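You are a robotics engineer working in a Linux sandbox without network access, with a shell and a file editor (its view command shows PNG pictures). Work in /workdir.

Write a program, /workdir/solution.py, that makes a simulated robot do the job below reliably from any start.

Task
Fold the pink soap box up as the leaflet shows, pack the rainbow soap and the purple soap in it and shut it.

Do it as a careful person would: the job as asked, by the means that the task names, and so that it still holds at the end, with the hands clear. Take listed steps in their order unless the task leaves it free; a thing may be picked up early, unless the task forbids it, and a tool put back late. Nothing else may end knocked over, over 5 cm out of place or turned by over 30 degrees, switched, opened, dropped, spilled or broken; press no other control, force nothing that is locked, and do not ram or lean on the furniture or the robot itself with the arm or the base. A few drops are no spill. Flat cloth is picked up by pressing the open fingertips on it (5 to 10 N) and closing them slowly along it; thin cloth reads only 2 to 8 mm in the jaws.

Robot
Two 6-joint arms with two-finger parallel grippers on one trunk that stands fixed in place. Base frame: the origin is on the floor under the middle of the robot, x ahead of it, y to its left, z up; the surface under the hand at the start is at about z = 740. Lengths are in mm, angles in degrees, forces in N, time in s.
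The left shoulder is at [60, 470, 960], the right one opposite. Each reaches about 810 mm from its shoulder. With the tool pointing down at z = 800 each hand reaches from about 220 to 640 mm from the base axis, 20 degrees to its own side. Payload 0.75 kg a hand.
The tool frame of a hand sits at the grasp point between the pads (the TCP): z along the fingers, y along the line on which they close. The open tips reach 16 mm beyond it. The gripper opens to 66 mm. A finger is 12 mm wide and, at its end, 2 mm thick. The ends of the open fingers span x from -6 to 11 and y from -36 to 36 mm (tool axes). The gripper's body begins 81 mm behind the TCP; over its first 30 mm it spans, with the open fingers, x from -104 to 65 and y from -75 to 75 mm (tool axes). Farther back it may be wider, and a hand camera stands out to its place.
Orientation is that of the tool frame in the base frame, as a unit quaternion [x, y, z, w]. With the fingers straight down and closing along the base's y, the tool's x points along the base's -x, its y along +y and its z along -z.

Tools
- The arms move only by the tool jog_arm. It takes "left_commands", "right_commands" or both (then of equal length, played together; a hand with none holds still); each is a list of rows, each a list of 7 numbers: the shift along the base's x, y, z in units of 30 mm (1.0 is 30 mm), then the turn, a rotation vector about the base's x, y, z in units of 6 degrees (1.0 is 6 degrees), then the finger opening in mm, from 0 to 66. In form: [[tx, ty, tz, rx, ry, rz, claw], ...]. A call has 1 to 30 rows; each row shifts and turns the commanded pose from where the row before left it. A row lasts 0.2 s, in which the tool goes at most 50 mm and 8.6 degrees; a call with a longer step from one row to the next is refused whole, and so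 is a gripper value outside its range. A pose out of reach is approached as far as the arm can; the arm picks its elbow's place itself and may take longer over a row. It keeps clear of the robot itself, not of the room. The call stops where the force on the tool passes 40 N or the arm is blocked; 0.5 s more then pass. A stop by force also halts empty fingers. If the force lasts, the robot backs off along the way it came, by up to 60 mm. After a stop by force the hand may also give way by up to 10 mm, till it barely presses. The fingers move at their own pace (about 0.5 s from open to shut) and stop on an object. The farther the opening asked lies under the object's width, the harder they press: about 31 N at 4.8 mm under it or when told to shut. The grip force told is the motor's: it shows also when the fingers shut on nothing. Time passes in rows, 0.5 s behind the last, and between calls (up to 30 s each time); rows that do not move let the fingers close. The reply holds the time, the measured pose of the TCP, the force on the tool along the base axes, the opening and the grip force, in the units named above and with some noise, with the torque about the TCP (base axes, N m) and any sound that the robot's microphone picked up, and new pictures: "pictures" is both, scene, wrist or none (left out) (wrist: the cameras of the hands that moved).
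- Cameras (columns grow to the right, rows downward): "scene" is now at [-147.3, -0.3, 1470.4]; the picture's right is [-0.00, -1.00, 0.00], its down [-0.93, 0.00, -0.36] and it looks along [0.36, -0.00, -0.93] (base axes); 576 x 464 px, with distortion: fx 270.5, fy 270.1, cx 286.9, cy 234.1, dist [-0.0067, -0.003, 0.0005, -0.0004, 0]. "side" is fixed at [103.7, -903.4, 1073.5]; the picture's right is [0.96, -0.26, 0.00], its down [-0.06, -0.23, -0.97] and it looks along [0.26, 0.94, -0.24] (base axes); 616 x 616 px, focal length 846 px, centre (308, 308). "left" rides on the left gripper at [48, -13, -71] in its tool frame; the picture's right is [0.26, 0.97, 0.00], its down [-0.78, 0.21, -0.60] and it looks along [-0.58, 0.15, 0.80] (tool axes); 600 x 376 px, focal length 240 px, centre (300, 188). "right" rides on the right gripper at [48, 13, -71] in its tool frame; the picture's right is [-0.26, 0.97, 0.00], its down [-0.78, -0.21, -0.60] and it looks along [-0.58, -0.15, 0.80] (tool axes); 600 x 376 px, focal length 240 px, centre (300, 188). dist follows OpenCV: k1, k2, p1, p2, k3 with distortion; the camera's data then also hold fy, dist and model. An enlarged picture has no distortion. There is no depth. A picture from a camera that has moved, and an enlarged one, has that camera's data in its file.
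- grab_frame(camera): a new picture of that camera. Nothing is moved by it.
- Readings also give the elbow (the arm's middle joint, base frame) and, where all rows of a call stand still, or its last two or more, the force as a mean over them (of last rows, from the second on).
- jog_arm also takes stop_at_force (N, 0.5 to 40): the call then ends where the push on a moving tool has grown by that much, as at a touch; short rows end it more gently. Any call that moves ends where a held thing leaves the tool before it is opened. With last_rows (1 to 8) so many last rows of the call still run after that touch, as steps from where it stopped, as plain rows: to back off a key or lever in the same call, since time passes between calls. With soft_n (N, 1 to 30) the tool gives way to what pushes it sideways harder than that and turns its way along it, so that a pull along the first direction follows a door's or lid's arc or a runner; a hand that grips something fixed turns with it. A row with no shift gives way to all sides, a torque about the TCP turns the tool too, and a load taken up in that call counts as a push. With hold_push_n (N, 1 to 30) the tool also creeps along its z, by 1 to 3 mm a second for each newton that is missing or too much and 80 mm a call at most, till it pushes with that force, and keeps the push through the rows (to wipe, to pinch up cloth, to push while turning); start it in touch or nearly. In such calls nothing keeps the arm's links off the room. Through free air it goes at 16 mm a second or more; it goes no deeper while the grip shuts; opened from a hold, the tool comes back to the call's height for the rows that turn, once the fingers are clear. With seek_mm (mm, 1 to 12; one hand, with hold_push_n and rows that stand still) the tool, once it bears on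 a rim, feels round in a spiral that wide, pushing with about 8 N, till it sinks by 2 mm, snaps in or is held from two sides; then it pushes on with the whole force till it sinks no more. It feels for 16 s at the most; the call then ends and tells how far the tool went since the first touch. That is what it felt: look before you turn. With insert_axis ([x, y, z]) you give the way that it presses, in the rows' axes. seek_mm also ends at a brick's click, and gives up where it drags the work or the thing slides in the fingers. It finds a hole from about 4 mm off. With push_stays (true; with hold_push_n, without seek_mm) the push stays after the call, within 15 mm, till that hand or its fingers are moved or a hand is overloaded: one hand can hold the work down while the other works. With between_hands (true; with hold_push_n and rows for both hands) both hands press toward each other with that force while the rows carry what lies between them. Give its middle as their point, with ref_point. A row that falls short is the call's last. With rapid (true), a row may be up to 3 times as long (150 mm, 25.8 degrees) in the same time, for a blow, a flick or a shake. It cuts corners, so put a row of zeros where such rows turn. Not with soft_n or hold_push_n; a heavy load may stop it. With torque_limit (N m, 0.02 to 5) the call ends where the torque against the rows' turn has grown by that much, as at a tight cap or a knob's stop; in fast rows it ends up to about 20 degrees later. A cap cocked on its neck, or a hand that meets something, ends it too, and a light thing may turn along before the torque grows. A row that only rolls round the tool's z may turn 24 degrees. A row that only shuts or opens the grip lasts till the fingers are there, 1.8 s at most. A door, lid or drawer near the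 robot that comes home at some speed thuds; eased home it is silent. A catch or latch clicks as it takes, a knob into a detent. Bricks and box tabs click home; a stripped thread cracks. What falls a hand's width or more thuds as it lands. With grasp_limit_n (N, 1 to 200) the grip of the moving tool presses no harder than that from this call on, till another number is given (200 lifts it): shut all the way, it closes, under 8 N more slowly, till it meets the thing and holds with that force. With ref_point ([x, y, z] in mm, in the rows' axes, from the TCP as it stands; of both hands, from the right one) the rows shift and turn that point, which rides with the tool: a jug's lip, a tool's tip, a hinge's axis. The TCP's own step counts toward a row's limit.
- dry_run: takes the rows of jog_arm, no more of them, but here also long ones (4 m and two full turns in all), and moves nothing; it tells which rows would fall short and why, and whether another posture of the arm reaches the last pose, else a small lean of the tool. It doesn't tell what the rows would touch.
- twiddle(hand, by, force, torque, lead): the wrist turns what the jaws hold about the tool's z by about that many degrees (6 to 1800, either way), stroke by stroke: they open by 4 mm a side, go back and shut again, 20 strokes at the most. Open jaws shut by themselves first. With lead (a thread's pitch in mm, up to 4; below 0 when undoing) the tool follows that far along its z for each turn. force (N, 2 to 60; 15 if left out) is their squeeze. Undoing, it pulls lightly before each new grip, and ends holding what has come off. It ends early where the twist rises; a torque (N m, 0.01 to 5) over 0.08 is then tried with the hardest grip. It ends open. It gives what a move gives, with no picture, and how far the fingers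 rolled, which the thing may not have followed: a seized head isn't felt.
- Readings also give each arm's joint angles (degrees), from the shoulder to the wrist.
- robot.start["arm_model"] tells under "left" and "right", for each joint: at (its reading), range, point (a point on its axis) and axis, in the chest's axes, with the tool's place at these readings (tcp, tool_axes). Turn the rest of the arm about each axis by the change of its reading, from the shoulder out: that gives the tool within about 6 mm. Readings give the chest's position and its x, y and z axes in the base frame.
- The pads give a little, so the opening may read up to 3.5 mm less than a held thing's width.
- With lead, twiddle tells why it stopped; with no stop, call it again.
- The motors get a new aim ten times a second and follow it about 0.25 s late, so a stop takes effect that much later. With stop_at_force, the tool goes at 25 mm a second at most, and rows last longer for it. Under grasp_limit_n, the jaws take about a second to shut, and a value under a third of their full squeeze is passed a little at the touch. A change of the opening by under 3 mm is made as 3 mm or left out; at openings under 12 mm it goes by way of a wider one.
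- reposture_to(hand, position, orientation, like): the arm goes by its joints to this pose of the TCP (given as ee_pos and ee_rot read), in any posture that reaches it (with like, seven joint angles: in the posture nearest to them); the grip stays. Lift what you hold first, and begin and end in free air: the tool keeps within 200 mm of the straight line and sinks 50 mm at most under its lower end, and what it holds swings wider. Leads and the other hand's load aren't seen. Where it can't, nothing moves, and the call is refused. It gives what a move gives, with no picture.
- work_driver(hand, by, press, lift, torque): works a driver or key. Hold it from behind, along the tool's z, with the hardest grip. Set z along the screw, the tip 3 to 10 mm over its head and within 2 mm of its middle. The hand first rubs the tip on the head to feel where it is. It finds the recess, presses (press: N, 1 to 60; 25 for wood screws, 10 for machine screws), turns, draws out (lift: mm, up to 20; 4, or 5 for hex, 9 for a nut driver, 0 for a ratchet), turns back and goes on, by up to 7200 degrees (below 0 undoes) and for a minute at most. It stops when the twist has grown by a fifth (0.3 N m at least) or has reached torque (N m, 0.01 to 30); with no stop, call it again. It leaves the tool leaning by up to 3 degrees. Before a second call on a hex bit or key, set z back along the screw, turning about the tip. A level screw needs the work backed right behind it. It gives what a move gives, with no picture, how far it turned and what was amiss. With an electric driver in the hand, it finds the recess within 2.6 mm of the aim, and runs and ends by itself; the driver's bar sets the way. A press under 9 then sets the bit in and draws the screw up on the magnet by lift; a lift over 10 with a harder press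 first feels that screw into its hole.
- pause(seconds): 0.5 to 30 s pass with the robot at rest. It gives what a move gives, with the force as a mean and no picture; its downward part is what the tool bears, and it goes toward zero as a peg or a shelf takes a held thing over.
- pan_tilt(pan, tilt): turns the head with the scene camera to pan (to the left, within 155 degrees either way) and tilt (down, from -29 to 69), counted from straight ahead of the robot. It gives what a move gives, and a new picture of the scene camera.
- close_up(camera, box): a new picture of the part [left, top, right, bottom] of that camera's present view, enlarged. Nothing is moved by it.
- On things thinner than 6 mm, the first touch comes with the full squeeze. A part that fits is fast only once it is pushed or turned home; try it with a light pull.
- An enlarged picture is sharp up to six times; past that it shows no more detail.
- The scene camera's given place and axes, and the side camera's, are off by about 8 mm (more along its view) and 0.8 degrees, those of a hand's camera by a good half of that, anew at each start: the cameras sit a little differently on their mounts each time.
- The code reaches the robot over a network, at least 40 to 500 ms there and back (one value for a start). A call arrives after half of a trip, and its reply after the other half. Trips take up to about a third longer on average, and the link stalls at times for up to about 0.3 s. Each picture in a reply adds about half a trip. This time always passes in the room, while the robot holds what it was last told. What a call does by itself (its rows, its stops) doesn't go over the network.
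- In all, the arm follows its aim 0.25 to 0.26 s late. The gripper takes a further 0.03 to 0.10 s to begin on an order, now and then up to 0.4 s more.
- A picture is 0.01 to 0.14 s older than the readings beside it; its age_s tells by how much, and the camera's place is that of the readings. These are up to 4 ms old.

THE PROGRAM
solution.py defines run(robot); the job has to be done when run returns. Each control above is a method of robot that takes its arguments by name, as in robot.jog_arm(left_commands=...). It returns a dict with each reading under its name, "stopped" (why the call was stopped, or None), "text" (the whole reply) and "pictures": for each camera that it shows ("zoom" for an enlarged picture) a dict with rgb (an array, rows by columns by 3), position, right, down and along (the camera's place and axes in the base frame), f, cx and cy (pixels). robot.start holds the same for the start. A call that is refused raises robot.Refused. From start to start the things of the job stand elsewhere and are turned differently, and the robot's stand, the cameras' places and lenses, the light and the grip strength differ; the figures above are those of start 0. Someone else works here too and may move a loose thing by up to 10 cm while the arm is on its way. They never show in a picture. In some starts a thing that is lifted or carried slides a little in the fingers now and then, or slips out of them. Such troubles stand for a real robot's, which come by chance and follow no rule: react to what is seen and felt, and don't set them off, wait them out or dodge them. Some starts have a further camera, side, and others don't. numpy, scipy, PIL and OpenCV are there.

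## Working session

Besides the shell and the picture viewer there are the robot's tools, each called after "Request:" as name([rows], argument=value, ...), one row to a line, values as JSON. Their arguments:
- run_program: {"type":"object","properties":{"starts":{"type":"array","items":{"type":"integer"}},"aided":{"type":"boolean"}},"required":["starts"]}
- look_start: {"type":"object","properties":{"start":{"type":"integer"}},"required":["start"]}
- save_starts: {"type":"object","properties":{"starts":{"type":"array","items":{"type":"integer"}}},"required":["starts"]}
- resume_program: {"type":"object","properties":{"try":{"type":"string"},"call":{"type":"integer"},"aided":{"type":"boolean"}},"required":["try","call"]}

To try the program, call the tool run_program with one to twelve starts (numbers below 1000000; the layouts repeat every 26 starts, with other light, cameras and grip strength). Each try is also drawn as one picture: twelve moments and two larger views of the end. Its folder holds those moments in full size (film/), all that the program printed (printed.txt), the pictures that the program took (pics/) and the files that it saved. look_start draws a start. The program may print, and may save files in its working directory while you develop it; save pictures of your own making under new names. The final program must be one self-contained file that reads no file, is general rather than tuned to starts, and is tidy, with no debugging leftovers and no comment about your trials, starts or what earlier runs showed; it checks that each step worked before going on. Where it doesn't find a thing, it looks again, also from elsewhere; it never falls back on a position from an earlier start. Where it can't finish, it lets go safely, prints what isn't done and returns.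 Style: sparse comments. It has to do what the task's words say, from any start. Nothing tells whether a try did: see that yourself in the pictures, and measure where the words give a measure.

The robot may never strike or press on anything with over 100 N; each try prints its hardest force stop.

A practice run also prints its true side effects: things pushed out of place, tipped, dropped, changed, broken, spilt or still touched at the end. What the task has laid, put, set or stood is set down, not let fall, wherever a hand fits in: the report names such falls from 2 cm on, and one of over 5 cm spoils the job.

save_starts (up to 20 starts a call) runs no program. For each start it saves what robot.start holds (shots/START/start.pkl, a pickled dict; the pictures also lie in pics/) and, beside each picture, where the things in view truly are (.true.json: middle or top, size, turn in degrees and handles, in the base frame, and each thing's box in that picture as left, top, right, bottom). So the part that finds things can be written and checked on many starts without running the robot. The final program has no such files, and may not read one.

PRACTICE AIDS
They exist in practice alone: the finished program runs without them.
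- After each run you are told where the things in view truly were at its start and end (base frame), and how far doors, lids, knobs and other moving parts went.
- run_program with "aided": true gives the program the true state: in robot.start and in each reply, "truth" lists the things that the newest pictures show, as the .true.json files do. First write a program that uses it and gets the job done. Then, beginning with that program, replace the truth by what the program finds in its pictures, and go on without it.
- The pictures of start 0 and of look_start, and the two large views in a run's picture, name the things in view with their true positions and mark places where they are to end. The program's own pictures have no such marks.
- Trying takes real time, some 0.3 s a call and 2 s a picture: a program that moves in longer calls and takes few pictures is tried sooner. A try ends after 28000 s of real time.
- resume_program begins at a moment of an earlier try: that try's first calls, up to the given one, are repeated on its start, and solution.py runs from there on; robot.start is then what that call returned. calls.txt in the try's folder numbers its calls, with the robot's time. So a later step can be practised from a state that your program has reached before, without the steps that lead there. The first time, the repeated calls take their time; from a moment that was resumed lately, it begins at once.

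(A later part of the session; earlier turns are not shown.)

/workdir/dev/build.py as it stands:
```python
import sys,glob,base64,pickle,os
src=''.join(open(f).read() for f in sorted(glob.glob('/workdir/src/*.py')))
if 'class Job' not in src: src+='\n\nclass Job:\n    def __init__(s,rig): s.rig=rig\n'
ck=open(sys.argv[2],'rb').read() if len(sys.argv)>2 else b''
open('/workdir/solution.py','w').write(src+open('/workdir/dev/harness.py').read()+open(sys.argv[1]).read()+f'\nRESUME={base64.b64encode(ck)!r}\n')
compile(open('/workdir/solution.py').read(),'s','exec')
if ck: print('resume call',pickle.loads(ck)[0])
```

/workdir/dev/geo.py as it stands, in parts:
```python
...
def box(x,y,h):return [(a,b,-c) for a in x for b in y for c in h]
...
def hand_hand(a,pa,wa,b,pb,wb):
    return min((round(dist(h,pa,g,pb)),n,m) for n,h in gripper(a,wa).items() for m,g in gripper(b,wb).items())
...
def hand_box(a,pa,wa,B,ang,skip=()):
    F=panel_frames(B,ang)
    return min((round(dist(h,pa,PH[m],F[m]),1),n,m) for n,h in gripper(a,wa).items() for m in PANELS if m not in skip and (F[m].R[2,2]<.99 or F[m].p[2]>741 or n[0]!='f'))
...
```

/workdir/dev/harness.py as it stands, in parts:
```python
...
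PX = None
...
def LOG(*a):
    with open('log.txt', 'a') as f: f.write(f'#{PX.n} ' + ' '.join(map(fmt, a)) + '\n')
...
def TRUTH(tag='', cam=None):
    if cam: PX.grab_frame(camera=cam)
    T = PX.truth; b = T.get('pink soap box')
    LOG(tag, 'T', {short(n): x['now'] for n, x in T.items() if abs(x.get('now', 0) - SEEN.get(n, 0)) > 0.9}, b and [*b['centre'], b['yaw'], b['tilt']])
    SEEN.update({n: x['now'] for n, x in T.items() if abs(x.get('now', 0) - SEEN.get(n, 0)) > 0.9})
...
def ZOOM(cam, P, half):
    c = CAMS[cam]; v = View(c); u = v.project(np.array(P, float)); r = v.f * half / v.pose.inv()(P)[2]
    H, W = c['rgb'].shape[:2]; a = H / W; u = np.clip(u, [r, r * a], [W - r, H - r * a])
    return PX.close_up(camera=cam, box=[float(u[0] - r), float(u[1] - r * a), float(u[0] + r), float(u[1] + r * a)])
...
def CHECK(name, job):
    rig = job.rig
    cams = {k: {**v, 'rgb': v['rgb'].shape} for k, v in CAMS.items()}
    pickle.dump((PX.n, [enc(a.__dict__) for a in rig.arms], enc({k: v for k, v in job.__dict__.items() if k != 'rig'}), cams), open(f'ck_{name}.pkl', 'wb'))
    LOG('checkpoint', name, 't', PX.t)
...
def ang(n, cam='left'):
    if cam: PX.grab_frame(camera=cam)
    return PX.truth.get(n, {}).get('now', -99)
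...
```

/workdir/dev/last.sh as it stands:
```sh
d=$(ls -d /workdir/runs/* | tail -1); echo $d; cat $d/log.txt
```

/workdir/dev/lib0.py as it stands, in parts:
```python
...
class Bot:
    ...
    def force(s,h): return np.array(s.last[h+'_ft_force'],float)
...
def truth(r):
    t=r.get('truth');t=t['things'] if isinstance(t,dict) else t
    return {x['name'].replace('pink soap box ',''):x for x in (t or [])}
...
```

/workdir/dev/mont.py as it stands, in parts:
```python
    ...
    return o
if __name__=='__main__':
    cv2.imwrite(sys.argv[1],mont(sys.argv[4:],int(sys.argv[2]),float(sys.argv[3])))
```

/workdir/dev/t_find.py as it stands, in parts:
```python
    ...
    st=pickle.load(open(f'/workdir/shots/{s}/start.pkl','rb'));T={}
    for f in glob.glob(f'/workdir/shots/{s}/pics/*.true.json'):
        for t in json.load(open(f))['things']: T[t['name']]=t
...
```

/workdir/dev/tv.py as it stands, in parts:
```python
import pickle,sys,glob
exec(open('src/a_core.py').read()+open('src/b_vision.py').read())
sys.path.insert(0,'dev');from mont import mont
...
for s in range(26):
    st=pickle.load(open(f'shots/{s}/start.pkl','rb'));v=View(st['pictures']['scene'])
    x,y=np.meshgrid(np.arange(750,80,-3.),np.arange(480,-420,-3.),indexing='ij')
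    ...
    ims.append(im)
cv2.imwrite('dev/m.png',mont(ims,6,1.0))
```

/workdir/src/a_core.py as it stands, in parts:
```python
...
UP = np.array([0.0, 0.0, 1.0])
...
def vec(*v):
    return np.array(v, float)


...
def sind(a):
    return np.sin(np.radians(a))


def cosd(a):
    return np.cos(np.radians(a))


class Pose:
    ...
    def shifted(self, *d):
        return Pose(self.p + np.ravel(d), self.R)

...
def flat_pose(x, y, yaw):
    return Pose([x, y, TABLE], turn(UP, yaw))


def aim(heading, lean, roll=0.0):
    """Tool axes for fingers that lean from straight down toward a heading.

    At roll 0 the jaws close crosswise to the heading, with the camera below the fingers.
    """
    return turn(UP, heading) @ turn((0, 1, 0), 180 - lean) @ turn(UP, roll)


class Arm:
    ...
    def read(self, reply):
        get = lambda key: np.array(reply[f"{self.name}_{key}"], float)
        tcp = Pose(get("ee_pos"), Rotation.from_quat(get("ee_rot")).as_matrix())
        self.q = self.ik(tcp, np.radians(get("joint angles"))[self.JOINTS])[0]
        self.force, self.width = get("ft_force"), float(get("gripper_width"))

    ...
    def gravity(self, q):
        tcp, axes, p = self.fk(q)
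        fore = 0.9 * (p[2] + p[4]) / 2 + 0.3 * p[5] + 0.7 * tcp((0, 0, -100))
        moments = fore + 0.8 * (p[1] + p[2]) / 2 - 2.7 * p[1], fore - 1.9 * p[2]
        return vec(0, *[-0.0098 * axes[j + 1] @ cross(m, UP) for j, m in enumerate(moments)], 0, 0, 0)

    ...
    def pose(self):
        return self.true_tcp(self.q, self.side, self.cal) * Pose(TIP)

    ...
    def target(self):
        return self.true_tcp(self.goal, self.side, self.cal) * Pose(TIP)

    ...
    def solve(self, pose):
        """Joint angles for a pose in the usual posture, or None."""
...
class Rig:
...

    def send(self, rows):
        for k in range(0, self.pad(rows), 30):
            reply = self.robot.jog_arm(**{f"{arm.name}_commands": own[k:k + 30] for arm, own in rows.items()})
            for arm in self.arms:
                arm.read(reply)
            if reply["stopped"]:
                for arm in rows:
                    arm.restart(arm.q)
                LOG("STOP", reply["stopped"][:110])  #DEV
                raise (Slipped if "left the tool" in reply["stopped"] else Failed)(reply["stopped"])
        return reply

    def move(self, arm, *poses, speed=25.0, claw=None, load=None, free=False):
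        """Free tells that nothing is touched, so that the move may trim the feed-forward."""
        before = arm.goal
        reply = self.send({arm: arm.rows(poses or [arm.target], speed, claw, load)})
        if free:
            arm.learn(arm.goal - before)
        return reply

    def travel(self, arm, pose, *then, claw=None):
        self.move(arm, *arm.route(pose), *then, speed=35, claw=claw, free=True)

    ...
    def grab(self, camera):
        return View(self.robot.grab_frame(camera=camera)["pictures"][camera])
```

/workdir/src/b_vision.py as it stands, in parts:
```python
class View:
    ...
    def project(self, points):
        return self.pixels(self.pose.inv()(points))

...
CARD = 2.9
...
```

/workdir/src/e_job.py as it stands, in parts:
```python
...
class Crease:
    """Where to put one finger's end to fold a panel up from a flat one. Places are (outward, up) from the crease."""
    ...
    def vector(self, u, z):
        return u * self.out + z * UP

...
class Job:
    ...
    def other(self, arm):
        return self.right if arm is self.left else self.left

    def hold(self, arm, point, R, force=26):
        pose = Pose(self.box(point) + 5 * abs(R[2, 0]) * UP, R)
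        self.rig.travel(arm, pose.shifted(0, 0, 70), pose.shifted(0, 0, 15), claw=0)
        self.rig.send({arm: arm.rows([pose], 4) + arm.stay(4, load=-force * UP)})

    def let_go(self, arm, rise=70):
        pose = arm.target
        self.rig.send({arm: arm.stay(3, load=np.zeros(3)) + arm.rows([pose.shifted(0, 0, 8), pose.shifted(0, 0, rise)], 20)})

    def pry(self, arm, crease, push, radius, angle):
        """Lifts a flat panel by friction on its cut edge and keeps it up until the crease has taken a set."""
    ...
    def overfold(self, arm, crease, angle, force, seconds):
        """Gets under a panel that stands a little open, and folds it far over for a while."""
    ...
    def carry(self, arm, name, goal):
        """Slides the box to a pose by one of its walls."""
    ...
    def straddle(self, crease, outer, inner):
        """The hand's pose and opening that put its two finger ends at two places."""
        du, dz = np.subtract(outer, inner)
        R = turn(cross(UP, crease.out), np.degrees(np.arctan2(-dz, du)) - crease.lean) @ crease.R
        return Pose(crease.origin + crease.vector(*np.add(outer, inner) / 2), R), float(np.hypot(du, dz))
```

```bash
cd /workdir && cat > dev/x14.py <<'E'
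def truthbox(job,cam):
    TRUTH('',cam);b=PX.truth['pink soap box'];job.box=flat_pose(b['centre'][0]+2.5,b['centre'][1]-(2 if cam=='left' else 4),b['yaw'])
def experiment(job):
    rig=job.rig;L,R=rig.arms;truthbox(job,'left')
    rig.move(L,L.target.shifted(0,60,30));job.let_go(R);rig.move(R,R.target.shifted(0,-120,20))
    job.carry(L,'left side',flat_pose(275,55,-90))
    for arm,s in((L,-1),(R,1)):
        h=job.other(arm);truthbox(job,h.name)
        job.hold(h,(-s*25,135,CARD),aim(-90*h.sign,28,180 if 0 else 0))
        C=lambda:Crease(job.box,f'{arm.name} lid wing',4,12,90*s,40)
        rig.travel(arm,C().pose(45,60),claw=40);truthbox(job,arm.name);LOG('g',arm.gravity(arm.solve(C().pose(28,0))))
        job.pry(arm,C(),15,28,45);TRUTH('rest',arm.name)
        job.overfold(arm,C(),168,4,4);TRUTH('rest',arm.name)
        assert ang(f'{arm.name} lid wing',None)>80
        rig.move(arm,arm.target.shifted(0,60*arm.sign,40));job.let_go(h);rig.move(h,h.target.shifted(0,100*h.sign,20))
        CHECK(arm.name+'wing',job)
    ZOOM('side',job.box((0,80,20)),160)
E
python3 - <<'E'
exec(open('/workdir/dev/geo.py').read())
B=flat_pose(275,55,-90)
A={'front wall':90,'wall top':80,'inner wall':99,'left side':88,'right side':88,'lid flap':100,**{f'{h} {e} ear':88 for h in('left','right') for e in('front','back')}}
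for arm,h,s in((L,R,-1),(R,L,1)):
  if s>0:A['left lid wing']=100
  for x,lean,roll in((25,28,0),(25,28,180),(10,28,0),(20,20,0),(20,20,180)):
    H=Pose(B((-s*x,135,3))+5*sind(lean)*UP,aim(-90*h.sign,lean,roll));q=h.solve(H)
    c=Crease(B,f'{arm.name} lid wing',4,12,90*s,40)
    print(arm.name,x,lean,roll,None if q is None else np.degrees(q).round(),hand_box(h.name,H,0,B,A,('lid',)),[hand_hand(arm.name,c.pose(u,z),40,h.name,H,0) for u,z in((28,0),(-19,6))],arm.gravity(arm.solve(c.pose(28,0)))[1])
E
python3 dev/build.py dev/x14.py runs/037_start9/ck_flap.pkl
```

```text
left 25 28 0 [ 49.  53.  68.  28.  41. -60.] (np.float64(13.3), 'f-1', 'lid flap') [(16, 'rail', 'brk'), (3, 'rail', 'brk')] 8.572673635521083
left 25 28 180 [ 49.  53.  70.  29.  40. 119.] (np.float64(13.2), 'f1', 'lid flap') [(35, 'rail', 'cam'), (-3, 'rail', 'cam')] 8.572673635521083
left 10 28 0 [ 50.  55.  63.  27.  42. -57.] (np.float64(13.3), 'f-1', 'lid flap') [(12, 'rail', 'brk'), (1, 'rail', 'brk')] 8.572673635521083
left 20 20 0 [ 51.  57.  57.  16.  51. -48.] (np.float64(15.0), 'f-1', 'lid flap') [(6, 'rail', 'brk'), (-8, 'wrist', 'brk')] 8.572673635521083
left 20 20 180 [ 51.  56.  59.  17.  50. 132.] (np.float64(14.4), 'f1', 'lid flap') [(22, 'rail', 'cam'), (-15, 'rail', 'cam')] 8.572673635521083
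right 25 28 0 [ 40.  41.  94.  41.  34. -82.] (np.float64(7.6), 'f-1', 'left lid wing') [(16, 'rail', 'brk'), (3, 'rail', 'brk')] 9.951658371297482
right 25 28 180 [39. 41. 94. 42. 33. 96.] (np.float64(6.6), 'f-1', 'left lid wing') [(35, 'rail', 'cam'), (-3, 'rail', 'cam')] 9.951658371297482
right 10 28 0 [ 41.  42.  91.  39.  34. -79.] (np.float64(13.3), 'f1', 'lid flap') [(12, 'rail', 'brk'), (1, 'rail', 'brk')] 9.951658371297482
right 20 20 0 [ 43.  43.  87.  24.  39. -64.] (np.float64(15.0), 'f1', 'lid flap') [(6, 'rail', 'brk'), (-8, 'wrist', 'brk')] 9.951658371297482
right 20 20 180 [ 42.  42.  88.  24.  38. 115.] (np.float64(13.8), 'f-1', 'left lid wing') [(22, 'rail', 'cam'), (-15, 'rail', 'cam')] 9.951658371297482
resume call 294
```

```bash
cd /workdir && sed -i 's/(-s\*25,135,CARD),aim(-90\*h.sign,28,180 if 0 else 0)/(-s*28,135,CARD),aim(-90*h.sign,30)/; s/C=lambda:Crease(job.box,f.{arm.name} lid wing.,4,12,90\*s,40)/C=lambda w=40:Crease(job.box,f"{arm.name} lid wing",4,12,90*s,w)/; s/job.overfold(arm,C(),168,4,4)/arm.claw=22;job.overfold(arm,C(22),168,4,4)/' dev/x14.py && python3 dev/build.py dev/x14.py runs/037_start9/ck_flap.pkl
```

```text
resume call 294
```

Request:
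resume_program(try="037_start9", call=294, aided=true)

```text
start 9: the program ran to its end; ended at 589 s after 69 calls; force stops 0; side effects: soap box lid is still touched; picture: runs/040_start9/film.png
truly, at the start (base frame, mm): pink soap box middle [322.0, 53.0, 741.0], turned -87.0 degrees; rainbow soap middle [406.0, -261.0, 758.0], turned -165.0 degrees; pink soap box inside top [323.0, 53.0, 743.0], turned -87.0 degrees; purple soap middle [424.0, -355.0, 758.0], turned -172.0 degrees; soap board middle [415.0, -308.0, 743.0], turned -169.0 degrees; pink soap box right front ear middle [256.0, -54.0, 741.0], turned to 0.0 degrees (shut 90.0, open 0.0); pink soap box front wall middle [252.0, 50.0, 741.0], turned to -0.0 degrees (shut 90.0, open 0.0); pink soap box right side middle [326.0, -52.0, 741.0], turned to 0.0 degrees (shut 90.0, open 0.0); pink soap box wall top middle [231.0, 49.0, 741.0], turned to -0.0 degrees (shut 90.0, open 0.0); pink soap box inner wall middle [210.0, 48.0, 741.0], turned to -0.0 degrees (shut 90.0, open 0.0); pink soap box right back ear middle [395.0, -48.0, 741.0], turned to 0.0 degrees (shut 90.0, open 0.0); pink soap box back wall middle [391.0, 56.0, 741.0], turned to -0.0 degrees (shut 90.0, open 0.0); pink soap box left front ear middle [247.0, 154.0, 741.0], turned to 0.0 degrees (shut 90.0, open 0.0); pink soap box left side middle [317.0, 158.0, 741.0], turned to 0.0 degrees (shut 90.0, open 0.0); pink soap box right lid wing middle [462.0, -36.0, 741.0], turned to 0.0 degrees (shut 90.0, open 0.0); pink soap box lid middle [456.0, 59.0, 741.0], turned to -0.0 degrees (shut 90.0, open 0.0)
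truly, at the end (base frame, mm): pink soap box middle [277.0, 56.0, 752.0], turned -89.0 degrees; rainbow soap middle [406.0, -261.0, 758.0], turned -165.0 degrees; pink soap box inside top [279.0, 56.0, 754.0], turned -89.0 degrees; purple soap middle [424.0, -355.0, 758.0], turned -172.0 degrees; pink soap box lid middle [411.0, 58.0, 741.0], turned to 4.9 degrees (shut 90.0, open 0.0); pink soap box left lid wing middle [412.0, 139.0, 754.0], turned to 95.4 degrees (shut 90.0, open 0.0); pink soap box lid flap middle [455.0, 59.0, 755.0], turned to 99.5 degrees (shut 90.0, open 0.0); pink soap box right lid wing middle [415.0, -36.0, 741.0], turned to 0.2 degrees (shut 90.0, open 0.0); pink soap box back wall middle [346.0, 57.0, 743.0], turned to 4.0 degrees (shut 90.0, open 0.0); pink soap box left back ear middle [328.0, 124.0, 763.0], turned to 85.7 degrees (shut 90.0, open 0.0); pink soap box right back ear middle [330.0, -9.0, 763.0], turned to 85.7 degrees (shut 90.0, open 0.0); pink soap box left side middle [279.0, 143.0, 770.0], turned to 87.9 degrees (shut 90.0, open 0.0); pink soap box right side middle [282.0, -31.0, 770.0], turned to 87.9 degrees (shut 90.0, open 0.0); pink soap box inner wall middle [236.0, 55.0, 779.0], turned to 98.9 degrees (shut 90.0, open 0.0); pink soap box wall top middle [235.0, 55.0, 796.0], turned to 79.8 degrees (shut 90.0, open 0.0); pink soap box front wall middle [229.0, 55.0, 778.0], turned to 89.2 degrees (shut 90.0, open 0.0)
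truly, parts that move: pink soap box right front ear turns from 90 (shut) to 0 (open) degrees: 0 at the start, 0 to 89.4 on the way, 89.4 at the end; pink soap box front wall turns from 90 (shut) to 0 (open) degrees: -0 at the start, -0 to 89.2 on the way, 89.2 at the end; pink soap box right side turns from 90 (shut) to 0 (open) degrees: 0 at the start, 0 to 87.9 on the way, 87.9 at the end; pink soap box wall top turns from 90 (shut) to 0 (open) degrees: -0 at the start, -0 to 79.8 on the way, 79.8 at the end; pink soap box inner wall turns from 90 (shut) to 0 (open) degrees: -0 at the start, -0 to 99 on the way, 98.9 at the end; pink soap box right back ear turns from 90 (shut) to 0 (open) degrees: 0 at the start, 0 to 85.8 on the way, 85.7 at the end; pink soap box back wall turns from 90 (shut) to 0 (open) degrees: -0 at the start, -0 to 4 on the way, 4 at the end; pink soap box left front ear turns from 90 (shut) to 0 (open) degrees: 0 at the start, 0 to 0 on the way, 0 at the end
EXC
```

```bash
cd /workdir && sh dev/last.sh
```

```text
/workdir/runs/040_start9
#295  T {RBE:85.8 RS:87.9 IW:99.0 BW:3.6 WT:79.7 FW:89.2 RFE:89.4 LF:99.6 LID:4.8 LBE:85.8 LS:87.9} [343.0 51.0 741.0 -24.0 0]
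#303  T {} [275.0 57.0 741.0 -89.0 0]
#309  T {} [276.0 57.0 753.0 -89.0 9]
#309 g [0.  8.6 3.3 0.  0.  0. ]
#312 in [25.  -1.6] [-5.2 18.8  4.7]
#313   up 4.9 [25.   1.9] [-4.1 17.6 -4.3]
#314   up 7.9 [24.4  3.3] [-1.4 17.7 -5. ]
#315   up 10.9 [23.3  8.1] [-0.7 14.8 -3.2]
#316   up 13.9 [20.  14.7] [-3.4 15.1  1.7]
#317   up 16.8 [11.8 22.8] [-2.4  9.4  4.1]
#318 pry T {LLW:62.2} [276.0 57.0 753.0 -89.0 9]
#320 held T {LLW:67.5} [276.0 57.0 753.0 -89.0 9]
#322 rest T {LLW:34.5} [276.0 57.0 753.0 -89.0 9]
#324 over [-17.6   6.2] [-18.1 6.8] [-4.9  5.2  5.3]
#325 over T {LLW:161.7} [276.0 57.0 753.0 -89.0 9]
#327 held T {LLW:164.9} [276.0 57.0 753.0 -89.0 9]
#329 rest T {LLW:95.5} [276.0 57.0 753.0 -89.0 9]
#332 checkpoint leftwing t 541.4
#333  T {} [275.0 57.0 741.0 -90.0 0]
#337  T {} [276.0 57.0 752.0 -90.0 9]
#337 g [ 0.  10.   3.9  0.   0.   0. ]
#340 in [27.4 -1.2] [ -9.3 -28.2   7.5]
#341   up 4.9 [27.4 -1. ] [ -2.7 -21.2  -4.8]
#342   up 7.9 [27.5 -0.5] [ -1.5 -20.6  -6.8]
#343   up 10.9 [27.6  0.1] [  1.5 -17.   -6.7]
#344   up 13.9 [27.8  0.9] [  2.  -16.1  -7.5]
#345   up 16.8 [27.5  1.8] [  5.4 -11.6  -7.3]
#346   up 19.8 [27.5  2.3] [  5.7 -11.6  -7.9]
#347   up 22.8 [27.6  2.8] [ 9.7 -7.9 -8. ]
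#348   up 25.7 [27.9  3.4] [  9.8  -7.6 -10.3]
#349   up 28.7 [27.8  3.9] [ 10.8  -6.3 -10.7]
#350   up 31.7 [27.9  5.3] [  9.9  -4.5 -11.1]
#351   up 34.6 [-0.2 43.5] [-0.4 -0.7 -3.4]
#352 pry T {} [277.0 57.0 752.0 -90.0 9]
#354 held T {} [277.0 57.0 752.0 -90.0 9]
#356 rest T {} [277.0 57.0 752.0 -90.0 9]
#358 over [-18.4   1.5] [-18.1 6.8] [-4.8 -5.4  2.2]
#359 over T {} [277.0 56.0 752.0 -89.0 9]
#361 held T {} [277.0 56.0 752.0 -89.0 9]
#363 rest T {} [277.0 56.0 752.0 -89.0 9]
#363 Traceback (most recent call last):
  File "solution.py", line 841, in run
    experiment(job)
    ~~~~~~~~~~^^^^^
  File "solution.py", line 864, in experiment
    assert ang(f'{arm.name} lid wing',None)>80
           ^^^^^^^^^^^^^^^^^^^^^^^^^^^^^^^^^^^
AssertionError
```

```bash
cd /workdir && python3 - <<'E'
s=open('src/a_core.py').read()
s=s.replace("def send(self, rows):","def send(self, rows, **options):").replace("for arm, own in rows.items()})\n            for arm in self.arms:","for arm, own in rows.items()}, **options)\n            for arm in self.arms:")
open('src/a_core.py','w').write(s)
E
cat > dev/pinch.py <<'E'
def pinch(job,arm,c,steps,speed=3,squeeze=0,limit=200,truth=True):
    rows=[]
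    for a,b in zip(steps,steps[1:]):
        a,b=np.array(a,float),np.array(b,float)
        for k in np.linspace(0,1,int(np.abs(a-b)[:4].max()/speed)+2)[1:]:
            s=a+k*(b-a);p,w=job.straddle(c,s[:2],s[2:4])
            rows+=arm.rows([p],10,claw=np.clip(w-squeeze,0,66),load=c.vector(*s[4:]))
    try:job.rig.send({arm:rows},grasp_limit_n=limit)
    except Slipped:pass
    h=vec(0,arm.width/2,0)*np.sign(c.finger[1]);f=lambda p:vec((p-c.origin)@c.out,p[2]-740)
    LOG(vec(*steps[-1]),'O',f(arm.pose(h)),'I',f(arm.pose(-h)),'F',vec(arm.force@c.out,arm.force[2]),PX.last[f'{arm.name}_grip_force'])
    if truth:TRUTH('',arm.name)
def truthbox(job,cam):
    TRUTH('',cam);b=PX.truth['pink soap box'];job.box=flat_pose(b['centre'][0]+2.5,b['centre'][1]-(2 if cam=='left' else 4),b['yaw'])
E
cp dev/pinch.py dev/x15.py; cat >> dev/x15.py <<'E'
def onehand(job,arm,name,along,roll,D=20,H=15):
    rig=job.rig;c=Crease(job.box,name,along,4,roll,64);Lg=c.length;i=Lg-58
    rig.travel(arm,c.pose(Lg+6,70),claw=64);rig.move(arm,c.pose(Lg+6,18),speed=12,free=True)
    go=lambda a,b,**k:pinch(job,arm,c,[a,b],**k)
    S=[(Lg+6,18,i,22,0,0),(Lg+6,0,i,4,0,-3),(Lg+6,0,i,3.5,0,-D)]
    go(*S[:2],truth=False);go(*S[1:]);last=S[-1]
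    for a in(0,0,8,16,26,38,50):
        s=(Lg*cosd(a),Lg*sind(a),i,3,-4,-D);go(last,s,squeeze=8,limit=H,speed=2);last=s
    PX.pause(seconds=2)
    s=(Lg+6,Lg*.7,i,3,0,-D/2);go(last,s);last=s
    s=(Lg+6,2,i,3,0,-D/2);go(last,s);last=s
    for a in(22,35,50,70,90):
        z=max(2,Lg*sind(a)-.33*Lg);d=Lg*sind(a)-z;u=Lg*cosd(a)+1.5*sind(a)+d*(z-3)/45
        s=(u,z,i-8*a/90,3,-2,-12);go(last,s,squeeze=4,limit=12);last=s
    for a in(115,140,168):
        r=.68*Lg;s=(r*cosd(a)+1.5*sind(a),r*sind(a)+3*(1-cosd(a))/2,i-12,3,-1,-14);go(last,s,squeeze=1);last=s
    PX.pause(seconds=4);TRUTH('held',arm.name)
    rig.move(arm,arm.target.shifted(0,0,15),arm.target.shifted(0,0,80),load=np.zeros(3),speed=10,claw=40);TRUTH('rest',arm.name)
def experiment(job):
    rig=job.rig;L,R=rig.arms
    job.let_go(R);truthbox(job,'left')
    onehand(job,L,'left lid wing',4,-90)
    CHECK('wing1',job)
E
python3 dev/build.py dev/x15.py runs/037_start9/ck_flap.pkl
```

```text
resume call 294
```

Request:
resume_program(try="037_start9", call=294, aided=true)

```text
start 9: the program ran to its end; ended at 517 s after 46 calls; force stops 0; side effects: none; picture: runs/041_start9/film.png
truly, at the start (base frame, mm): pink soap box middle [322.0, 53.0, 741.0], turned -87.0 degrees; rainbow soap middle [406.0, -261.0, 758.0], turned -165.0 degrees; pink soap box inside top [323.0, 53.0, 743.0], turned -87.0 degrees; purple soap middle [424.0, -355.0, 758.0], turned -172.0 degrees; soap board middle [415.0, -308.0, 743.0], turned -169.0 degrees; pink soap box right front ear middle [256.0, -54.0, 741.0], turned to 0.0 degrees (shut 90.0, open 0.0); pink soap box front wall middle [252.0, 50.0, 741.0], turned to -0.0 degrees (shut 90.0, open 0.0); pink soap box right side middle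 [326.0, -52.0, 741.0], turned to 0.0 degrees (shut 90.0, open 0.0); pink soap box wall top middle [231.0, 49.0, 741.0], turned to -0.0 degrees (shut 90.0, open 0.0); pink soap box inner wall middle [210.0, 48.0, 741.0], turned to -0.0 degrees (shut 90.0, open 0.0); pink soap box right back ear middle [395.0, -48.0, 741.0], turned to 0.0 degrees (shut 90.0, open 0.0); pink soap box back wall middle [391.0, 56.0, 741.0], turned to -0.0 degrees (shut 90.0, open 0.0); pink soap box left front ear middle [247.0, 154.0, 741.0], turned to 0.0 degrees (shut 90.0, open 0.0); pink soap box left side middle [317.0, 158.0, 741.0], turned to 0.0 degrees (shut 90.0, open 0.0); pink soap box right lid wing middle [462.0, -36.0, 741.0], turned to 0.0 degrees (shut 90.0, open 0.0); pink soap box lid middle [456.0, 59.0, 741.0], turned to -0.0 degrees (shut 90.0, open 0.0)
truly, at the end (base frame, mm): pink soap box middle [366.0, 40.0, 741.0], turned -23.0 degrees; rainbow soap middle [406.0, -261.0, 758.0], turned -165.0 degrees; pink soap box inside top [366.0, 42.0, 743.0], turned -23.0 degrees; purple soap middle [424.0, -355.0, 758.0], turned -172.0 degrees; pink soap box left lid wing middle [333.0, 202.0, 756.0], turned to 17.2 degrees (shut 90.0, open 0.0); pink soap box wall top middle [346.0, -4.0, 778.0], turned to 79.7 degrees (shut 90.0, open 0.0); pink soap box lid flap middle [436.0, 201.0, 772.0], turned to 99.5 degrees (shut 90.0, open 0.0); pink soap box inner wall middle [348.0, -1.0, 761.0], turned to 98.9 degrees (shut 90.0, open 0.0); pink soap box right back ear middle [447.0, 59.0, 760.0], turned to 85.6 degrees (shut 90.0, open 0.0); pink soap box front wall middle [345.0, -7.0, 760.0], turned to 89.2 degrees (shut 90.0, open 0.0); pink soap box back wall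 middle [394.0, 104.0, 743.0], turned to 4.2 degrees (shut 90.0, open 0.0); pink soap box left back ear middle [325.0, 112.0, 760.0], turned to 85.7 degrees (shut 90.0, open 0.0); pink soap box lid middle [419.0, 163.0, 751.0], turned to 4.8 degrees (shut 90.0, open 0.0); pink soap box right side middle [446.0, 6.0, 760.0], turned to 87.9 degrees (shut 90.0, open 0.0); pink soap box left side middle [286.0, 75.0, 760.0], turned to 87.9 degrees (shut 90.0, open 0.0); pink soap box right lid wing middle [507.0, 127.0, 752.0], turned to 0.9 degrees (shut 90.0, open 0.0)
truly, parts that move: pink soap box right front ear turns from 90 (shut) to 0 (open) degrees: 0 at the start, 0 to 89.4 on the way, 89.4 at the end; pink soap box front wall turns from 90 (shut) to 0 (open) degrees: -0 at the start, -0 to 89.2 on the way, 89.2 at the end; pink soap box right side turns from 90 (shut) to 0 (open) degrees: 0 at the start, 0 to 87.9 on the way, 87.9 at the end; pink soap box wall top turns from 90 (shut) to 0 (open) degrees: -0 at the start, -0 to 79.7 on the way, 79.7 at the end; pink soap box inner wall turns from 90 (shut) to 0 (open) degrees: -0 at the start, -0 to 99 on the way, 98.9 at the end; pink soap box right back ear turns from 90 (shut) to 0 (open) degrees: 0 at the start, 0 to 85.8 on the way, 85.6 at the end; pink soap box back wall turns from 90 (shut) to 0 (open) degrees: -0 at the start, -0 to 4.2 on the way, 4.2 at the end; pink soap box left front ear turns from 90 (shut) to 0 (open) degrees: 0 at the start, 0 to 0 on the way, 0 at the end
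```

```bash
cd /workdir && sh dev/last.sh
```

```text
/workdir/runs/041_start9
#296  T {LF:99.6 RBE:85.8 WT:79.7 RS:87.9 LID:5.1 IW:99.0 RFE:89.4 FW:89.2 BW:3.7 LBE:85.8 LS:87.9} [343.0 52.0 741.0 -24.0 0]
#299 [ 34.1   0.  -29.9   4.    0.   -3. ] O [33.9 -0.2] I [-30.    3.6] F [0.9 2.2] 0.1
#300 [ 34.1   0.  -29.9   3.5   0.  -20. ] O [33.7 -1.9] I [-29.6   1.4] F [ 0.3 15.6] 0.1
#301  T {} [344.0 53.0 752.0 -24.0 8]
#302 [ 28.1   0.  -29.9   3.   -4.  -20. ] O [29.2 -1.7] I [-23.9   0.4] F [16.6 23.2] 9.1
#303  T {} [342.0 54.0 752.0 -23.0 8]
#304 [ 28.1   0.  -29.9   3.   -4.  -20. ] O [28.9 -1.7] I [-24.1   0.4] F [16.7 22.7] 8.3
#305  T {} [343.0 54.0 752.0 -23.0 8]
#306 [ 27.8   3.9 -29.9   3.   -4.  -20. ] O [28.   1.8] I [-24.8   0.7] F [17.6 22.2] 8.6
#307  T {LLW:7.8} [343.0 54.0 752.0 -23.0 8]
#308 [ 27.    7.7 -29.9   3.   -4.  -20. ] O [27.1  5.3] I [-25.2   0.7] F [17.2 20.4] 8.9
#309  T {LLW:15.0} [344.0 54.0 752.0 -23.0 8]
#310 [ 25.3  12.3 -29.9   3.   -4.  -20. ] O [24.9  9.4] I [-26.2   0.7] F [16.2 21.1] 11.3
#311  T {LLW:24.1} [345.0 53.0 752.0 -23.0 8]
#312 [ 22.1  17.3 -29.9   3.   -4.  -20. ] O [21.1 14.1] I [-27.3   0.9] F [17.5 22.7] 11.3
#313  T {LLW:35.6} [345.0 52.0 752.0 -23.0 8]
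#314 [ 18.1  21.5 -29.9   3.   -4.  -20. ] O [15.9 17.6] I [-27.8   1. ] F [18.3 22.5] 9.6
#315  T {LLW:44.5} [347.0 51.0 752.0 -23.0 9]
#317 [ 34.1  19.7 -29.9   3.    0.  -10. ] O [31.9 17.5] I [-31.9   1.2] F [-8.7  0.4] 0.1
#318  T {LLW:20.5} [352.0 49.0 752.0 -23.0 9]
#319 [ 34.1   2.  -29.9   3.    0.  -10. ] O [36.9  0.3] I [-29.    0.9] F [-6.  -0.2] 0.1
#320  T {} [352.0 49.0 752.0 -23.0 9]
#321 [ 26.4   2.  -31.9   3.   -2.  -12. ] O [27.2  0.6] I [-27.8   0.7] F [12.4 14. ] 0.1
#322  T {} [353.0 48.0 753.0 -23.0 9]
#323 [ 24.7   6.8 -33.    3.   -2.  -12. ] O [25.3  4.7] I [-29.5   0.8] F [11.4 11.9] 0.0
#324  T {} [355.0 47.0 753.0 -23.0 9]
#325 [ 21.1  12.3 -34.3   3.   -2.  -12. ] O [20.1  9.6] I [-30.   1.] F [12.6 11.3] 0.0
#326  T {} [355.0 47.0 753.0 -23.0 9]
#327 [ 13.9  17.1 -36.1   3.   -2.  -12. ] O [12.  13.7] I [-32.9   0.9] F [11.7 10.2] 0.1
#328  T {} [358.0 45.0 753.0 -23.0 9]
#329 [  4.8  18.8 -37.9   3.   -2.  -12. ] O [ 3.6 15.5] I [-36.   1.] F [13.1 11.6] 0.0
#330  T {} [360.0 43.0 753.0 -24.0 9]
#331 [ -6.7  19.5 -41.9   3.   -1.  -14. ] O [-5.8 16.9] I [-39.3   1. ] F [15.  15.7] 0.0
#332  T {} [363.0 42.0 753.0 -24.0 9]
#333 [-13.7  14.9 -41.9   3.   -1.  -14. ] O [-14.   12.2] I [-40.6   1.1] F [-2.6  6.6] 0.0
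#334  T {} [364.0 42.0 753.0 -24.0 9]
#335 [-18.4   6.9 -41.9   3.   -1.  -14. ] O [-15.9   5.1] I [-39.9   1. ] F [-2.4  4.7] 0.1
#336  T {} [364.0 42.0 753.0 -24.0 9]
#338 held T {} [364.0 42.0 753.0 -24.0 9]
#340 rest T {LLW:17.2} [366.0 40.0 741.0 -23.0 0]
#340 checkpoint wing1 t 516.4
```

```bash
cd /workdir && cat dev/lay.py; ls shots/6 shots/6/pics; python3 - <<'E'
import json,glob
f=sorted(glob.glob('/workdir/shots/6/pics/*scene*.true.json'))[0]
t=json.load(open(f));t=t['things'] if isinstance(t,dict) else t
for x in t:
    if 'soap box ' not in x['name']:print(x)
E
```

```text
import json,glob,numpy as np,os
for s in sorted(map(int,os.listdir('shots'))):
    T={}
    for f in glob.glob(f'shots/{s}/pics/*.true.json'):
        d=json.load(open(f)); 
        for x in (d['things'] if isinstance(d,dict) else d): T[x['name']]=x
    if s<15: continue
    if 'soap board' not in T: print(s,[(n,x.get('centre'),x.get('yaw')) for n,x in T.items() if 'box ' not in n]);continue
    b=T['soap board'];a=np.radians(b['yaw']);R=np.array([[np.cos(a),-np.sin(a)],[np.sin(a),np.cos(a)]])
    C=np.array([[60,100],[60,-100],[-60,100],[-60,-100]])@R.T+b['centre'][:2];C=C[np.argsort(-C[:,1])].round().astype(int)
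    f=lambda n:(int(T[n]['centre'][0]),int(T[n]['centre'][1]),int(T[n]['yaw'])) if n in T else None
    print(s,'box',f('pink soap box'),'rb',f('rainbow soap'),'pu',f('purple soap'),'corners',C[0],C[1],[ (n,T[n].get('centre')) for n in T if 'soap' not in n][:2])
shots/6:
pics
start.pkl

shots/6/pics:
000_left.json
000_left.png
000_left.true.json
000_right.json
000_right.png
000_right.true.json
000_scene.json
000_scene.png
000_scene.true.json
000_side.json
000_side.png
000_side.true.json
{'name': 'pink soap box', 'centre': [327.0, 244.0, 741.0], 'size': [173.0, 103.0, 3.0], 'yaw': 8.0, 'tilt': 0, 'foot_top_z': [740.0, 743.0], 'box': [238, 273, 285, 328]}
{'name': 'rainbow soap', 'centre': [495.0, -44.0, 758.0], 'size': [64.0, 50.0, 24.0], 'yaw': 83.0, 'tilt': 0, 'foot_top_z': [746.0, 770.0], 'box': [356, 266, 381, 288]}
{'name': 'purple soap', 'centre': [401.0, -26.0, 758.0], 'size': [64.0, 50.0, 24.0], 'yaw': 76.0, 'tilt': 0, 'foot_top_z': [746.0, 770.0], 'box': [344, 287, 372, 313]}
{'name': 'soap board', 'centre': [448.0, -35.0, 743.0], 'size': [120.0, 200.0, 6.0], 'yaw': 79.0, 'tilt': 0, 'foot_top_z': [740.0, 746.0], 'box': [331, 261, 391, 326]}
```

```bash
cd /workdir && cat > dev/lay2.py <<'E'
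exec(open('/workdir/dev/geo.py').read())
import json
def truth(s):
    T={}
    for f in glob.glob(f'/workdir/shots/{s}/pics/*.true.json'):
        d=json.load(open(f))
        for x in (d['things'] if isinstance(d,dict) else d): T[x['name']]=x
    return T
if __name__=='__main__':
  ims=[]
  for s in range(26):
    st=pickle.load(open(f'shots/{s}/start.pkl','rb'));v=View(st['pictures']['scene'])
    x,y=np.meshgrid(np.arange(720,100,-3.3),np.arange(480,-480,-3.3),indexing='ij')
    uv=v.project(np.stack([x,y,np.full_like(x,742)],-1)).astype(np.float32)
    im=cv2.remap(v.rgb,uv[...,0],uv[...,1],cv2.INTER_LINEAR)[...,::-1].copy()
    cv2.putText(im,str(s),(3,16),0,.6,(0,255,255),2)
    cv2.line(im,(145,0),(145,190),(0,255,0),1);cv2.line(im,(0,97),(290,97),(0,255,0),1)
    ims.append(im)
  ims+= [ims[0]*0]*4
  cv2.imwrite('dev/m.png',np.vstack([np.hstack(ims[k:k+5]) for k in range(0,30,5)]))
E
python3 dev/lay2.py
```

```text
(no output)
```

View /workdir/dev/m.png

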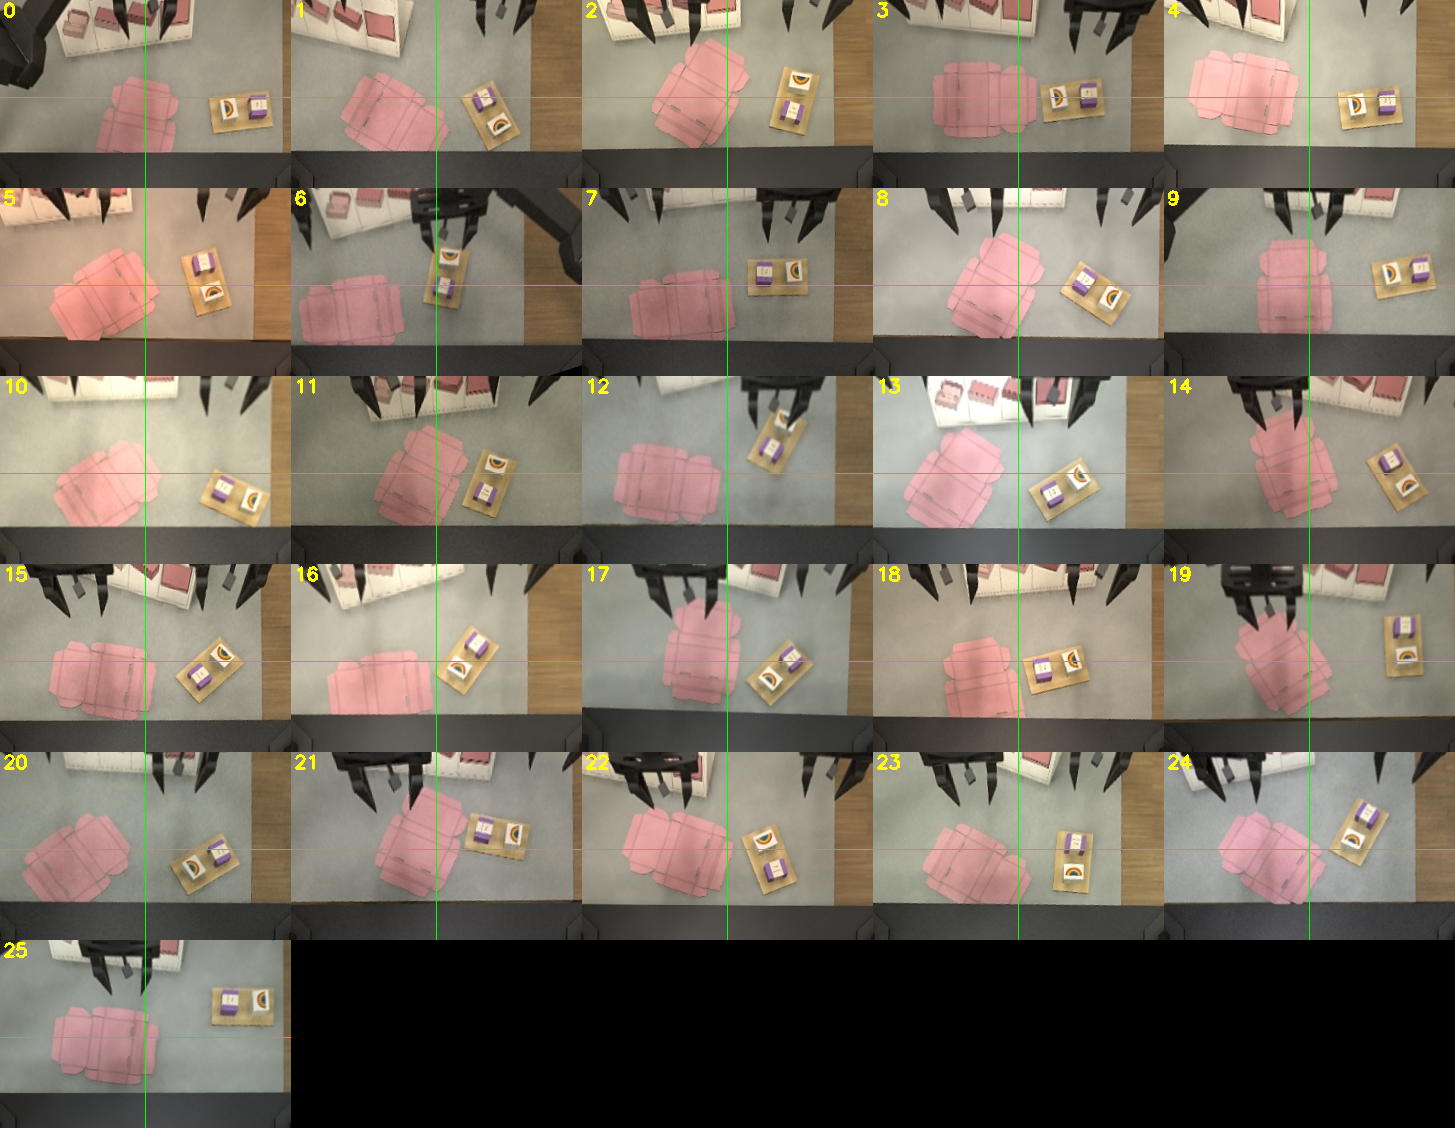

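```bash
cd /workdir && cp dev/pinch.py dev/x15.py; cat >> dev/x15.py <<'E'
def onehand(job,arm,name,along,roll,D=20,H=13,ff=2):
    rig=job.rig;c=Crease(job.box,name,along,4,roll,66);Lg=c.length;i=Lg-61
    rig.travel(arm,c.pose(Lg+5,70),claw=66);rig.move(arm,c.pose(Lg+5,18),speed=12,free=True)
    go=lambda a,b,**k:pinch(job,arm,c,[a,b],**k)
    S=[(Lg+5,18,i,22,0,0),(Lg+5,0,i,4,0,-3),(Lg+5,0,i,3.5,0,-D)]
    go(*S[:2],truth=False);go(*S[1:],truth=False);last=S[-1]
    for a in(0,0,10,25,40,55):
        s=(Lg*cosd(a),Lg*sind(a),i,3,-ff,-D);go(last,s,squeeze=10,limit=H,speed=2,truth=a in(10,55));last=s
    PX.pause(seconds=2)
    s=(Lg+4,Lg*.6,i,3,0,-D);go(last,s);last=s
    s=(Lg+4,2,i,3,0,-D);go(last,s,truth=False);last=s
    for a in(24,24,36,52,70,90):
        z=max(2,Lg*sind(a)-.35*Lg);d=Lg*sind(a)-z;u=Lg*cosd(a)+1.5*sind(a)+d*(z-3)/45
        s=(u,z,i,3,-ff,-.8*D);go(last,s,squeeze=7,limit=H);last=s
    for a,k in((110,4),(130,9),(150,13),(170,15)):
        r=.66*Lg;s=(r*cosd(a)+1.5*sind(a),r*sind(a)+3*(1-cosd(a))/2,i-k,3,-ff-3*sind(a),-.7*D);go(last,s,squeeze=1);last=s
    PX.pause(seconds=4);TRUTH('held',arm.name)
    rig.move(arm,arm.target.shifted(0,0,15),arm.target.shifted(0,0,80),load=np.zeros(3),speed=10,claw=40);TRUTH('rest',arm.name)
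    assert ang(name,None)>80
def experiment(job):
    rig=job.rig;L,R=rig.arms
    job.let_go(L);rig.move(L,L.target.shifted(40,100,20))
    job.hold(R,(0,20,CARD),aim(job.box.yaw+90,26,180));truthbox(job,'left')
    onehand(job,L,'left lid wing',4,-90);truthbox(job,'left')
    onehand(job,L,'right lid wing',4,90);truthbox(job,'left')
    CHECK('wings',job)
    onehand(job,L,'lid flap',0,-90,D=22,H=22,ff=8)
    CHECK('flap',job)
E
python3 dev/build.py dev/x15.py runs/034_start9/ck_rolled.pkl
```

```text
resume call 242
```

Request:
resume_program(try="034_start9", call=242, aided=true)

```text
start 9: the program ran to its end; ended at 506 s after 86 calls; force stops 0; side effects: soap box is still touched; picture: runs/042_start9/film.png
truly, at the start (base frame, mm): pink soap box middle [322.0, 53.0, 741.0], turned -87.0 degrees; rainbow soap middle [406.0, -261.0, 758.0], turned -165.0 degrees; pink soap box inside top [323.0, 53.0, 743.0], turned -87.0 degrees; purple soap middle [424.0, -355.0, 758.0], turned -172.0 degrees; soap board middle [415.0, -308.0, 743.0], turned -169.0 degrees; pink soap box right front ear middle [256.0, -54.0, 741.0], turned to 0.0 degrees (shut 90.0, open 0.0); pink soap box front wall middle [252.0, 50.0, 741.0], turned to -0.0 degrees (shut 90.0, open 0.0); pink soap box right side middle [326.0, -52.0, 741.0], turned to 0.0 degrees (shut 90.0, open 0.0); pink soap box wall top middle [231.0, 49.0, 741.0], turned to -0.0 degrees (shut 90.0, open 0.0); pink soap box inner wall middle [210.0, 48.0, 741.0], turned to -0.0 degrees (shut 90.0, open 0.0); pink soap box right back ear middle [395.0, -48.0, 741.0], turned to 0.0 degrees (shut 90.0, open 0.0); pink soap box back wall middle [391.0, 56.0, 741.0], turned to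 -0.0 degrees (shut 90.0, open 0.0); pink soap box left front ear middle [247.0, 154.0, 741.0], turned to 0.0 degrees (shut 90.0, open 0.0); pink soap box left side middle [317.0, 158.0, 741.0], turned to 0.0 degrees (shut 90.0, open 0.0); pink soap box right lid wing middle [462.0, -36.0, 741.0], turned to 0.0 degrees (shut 90.0, open 0.0); pink soap box lid middle [456.0, 59.0, 741.0], turned to -0.0 degrees (shut 90.0, open 0.0)
truly, at the end (base frame, mm): pink soap box middle [339.0, 52.0, 741.0], turned -22.0 degrees; rainbow soap middle [406.0, -261.0, 758.0], turned -165.0 degrees; pink soap box inside top [340.0, 54.0, 743.0], turned -22.0 degrees; purple soap middle [424.0, -355.0, 758.0], turned -172.0 degrees; pink soap box inner wall middle [322.0, 11.0, 761.0], turned to 98.9 degrees (shut 90.0, open 0.0); pink soap box back wall middle [366.0, 117.0, 741.0], turned to 0.2 degrees (shut 90.0, open 0.0); pink soap box wall top middle [321.0, 7.0, 778.0], turned to 79.8 degrees (shut 90.0, open 0.0); pink soap box front wall middle [320.0, 4.0, 760.0], turned to 89.2 degrees (shut 90.0, open 0.0); pink soap box left back ear middle [297.0, 123.0, 760.0], turned to 85.7 degrees (shut 90.0, open 0.0); pink soap box right back ear middle [420.0, 73.0, 760.0], turned to 85.7 degrees (shut 90.0, open 0.0); pink soap box left side middle [259.0, 85.0, 760.0], turned to 87.9 degrees (shut 90.0, open 0.0); pink soap box left front ear middle [261.0, 32.0, 760.0], turned to 89.4 degrees (shut 90.0, open 0.0); pink soap box right front ear middle [381.0, -17.0, 760.0], turned to 89.4 degrees (shut 90.0, open 0.0); pink soap box right side middle [420.0, 19.0, 760.0], turned to 87.9 degrees (shut 90.0, open 0.0); pink soap box right lid wing middle [474.0, 145.0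, 752.0], turned to 52.8 degrees (shut 90.0, open 0.0); pink soap box lid middle [390.0, 176.0, 742.0], turned to -0.2 degrees (shut 90.0, open 0.0)
truly, parts that move: pink soap box right front ear turns from 90 (shut) to 0 (open) degrees: 0 at the start, 0 to 89.4 on the way, 89.4 at the end; pink soap box front wall turns from 90 (shut) to 0 (open) degrees: -0 at the start, -0 to 89.2 on the way, 89.2 at the end; pink soap box right side turns from 90 (shut) to 0 (open) degrees: 0 at the start, 0 to 88 on the way, 87.9 at the end; pink soap box wall top turns from 90 (shut) to 0 (open) degrees: -0 at the start, -0 to 79.8 on the way, 79.8 at the end; pink soap box inner wall turns from 90 (shut) to 0 (open) degrees: -0 at the start, -0 to 99 on the way, 98.9 at the end; pink soap box right back ear turns from 90 (shut) to 0 (open) degrees: 0 at the start, 0 to 85.8 on the way, 85.7 at the end; pink soap box back wall turns from 90 (shut) to 0 (open) degrees: -0 at the start, -0 to 1.4 on the way, 0.2 at the end; pink soap box left front ear turns from 90 (shut) to 0 (open) degrees: 0 at the start, 0 to 89.4 on the way, 89.4 at the end
EXC
```

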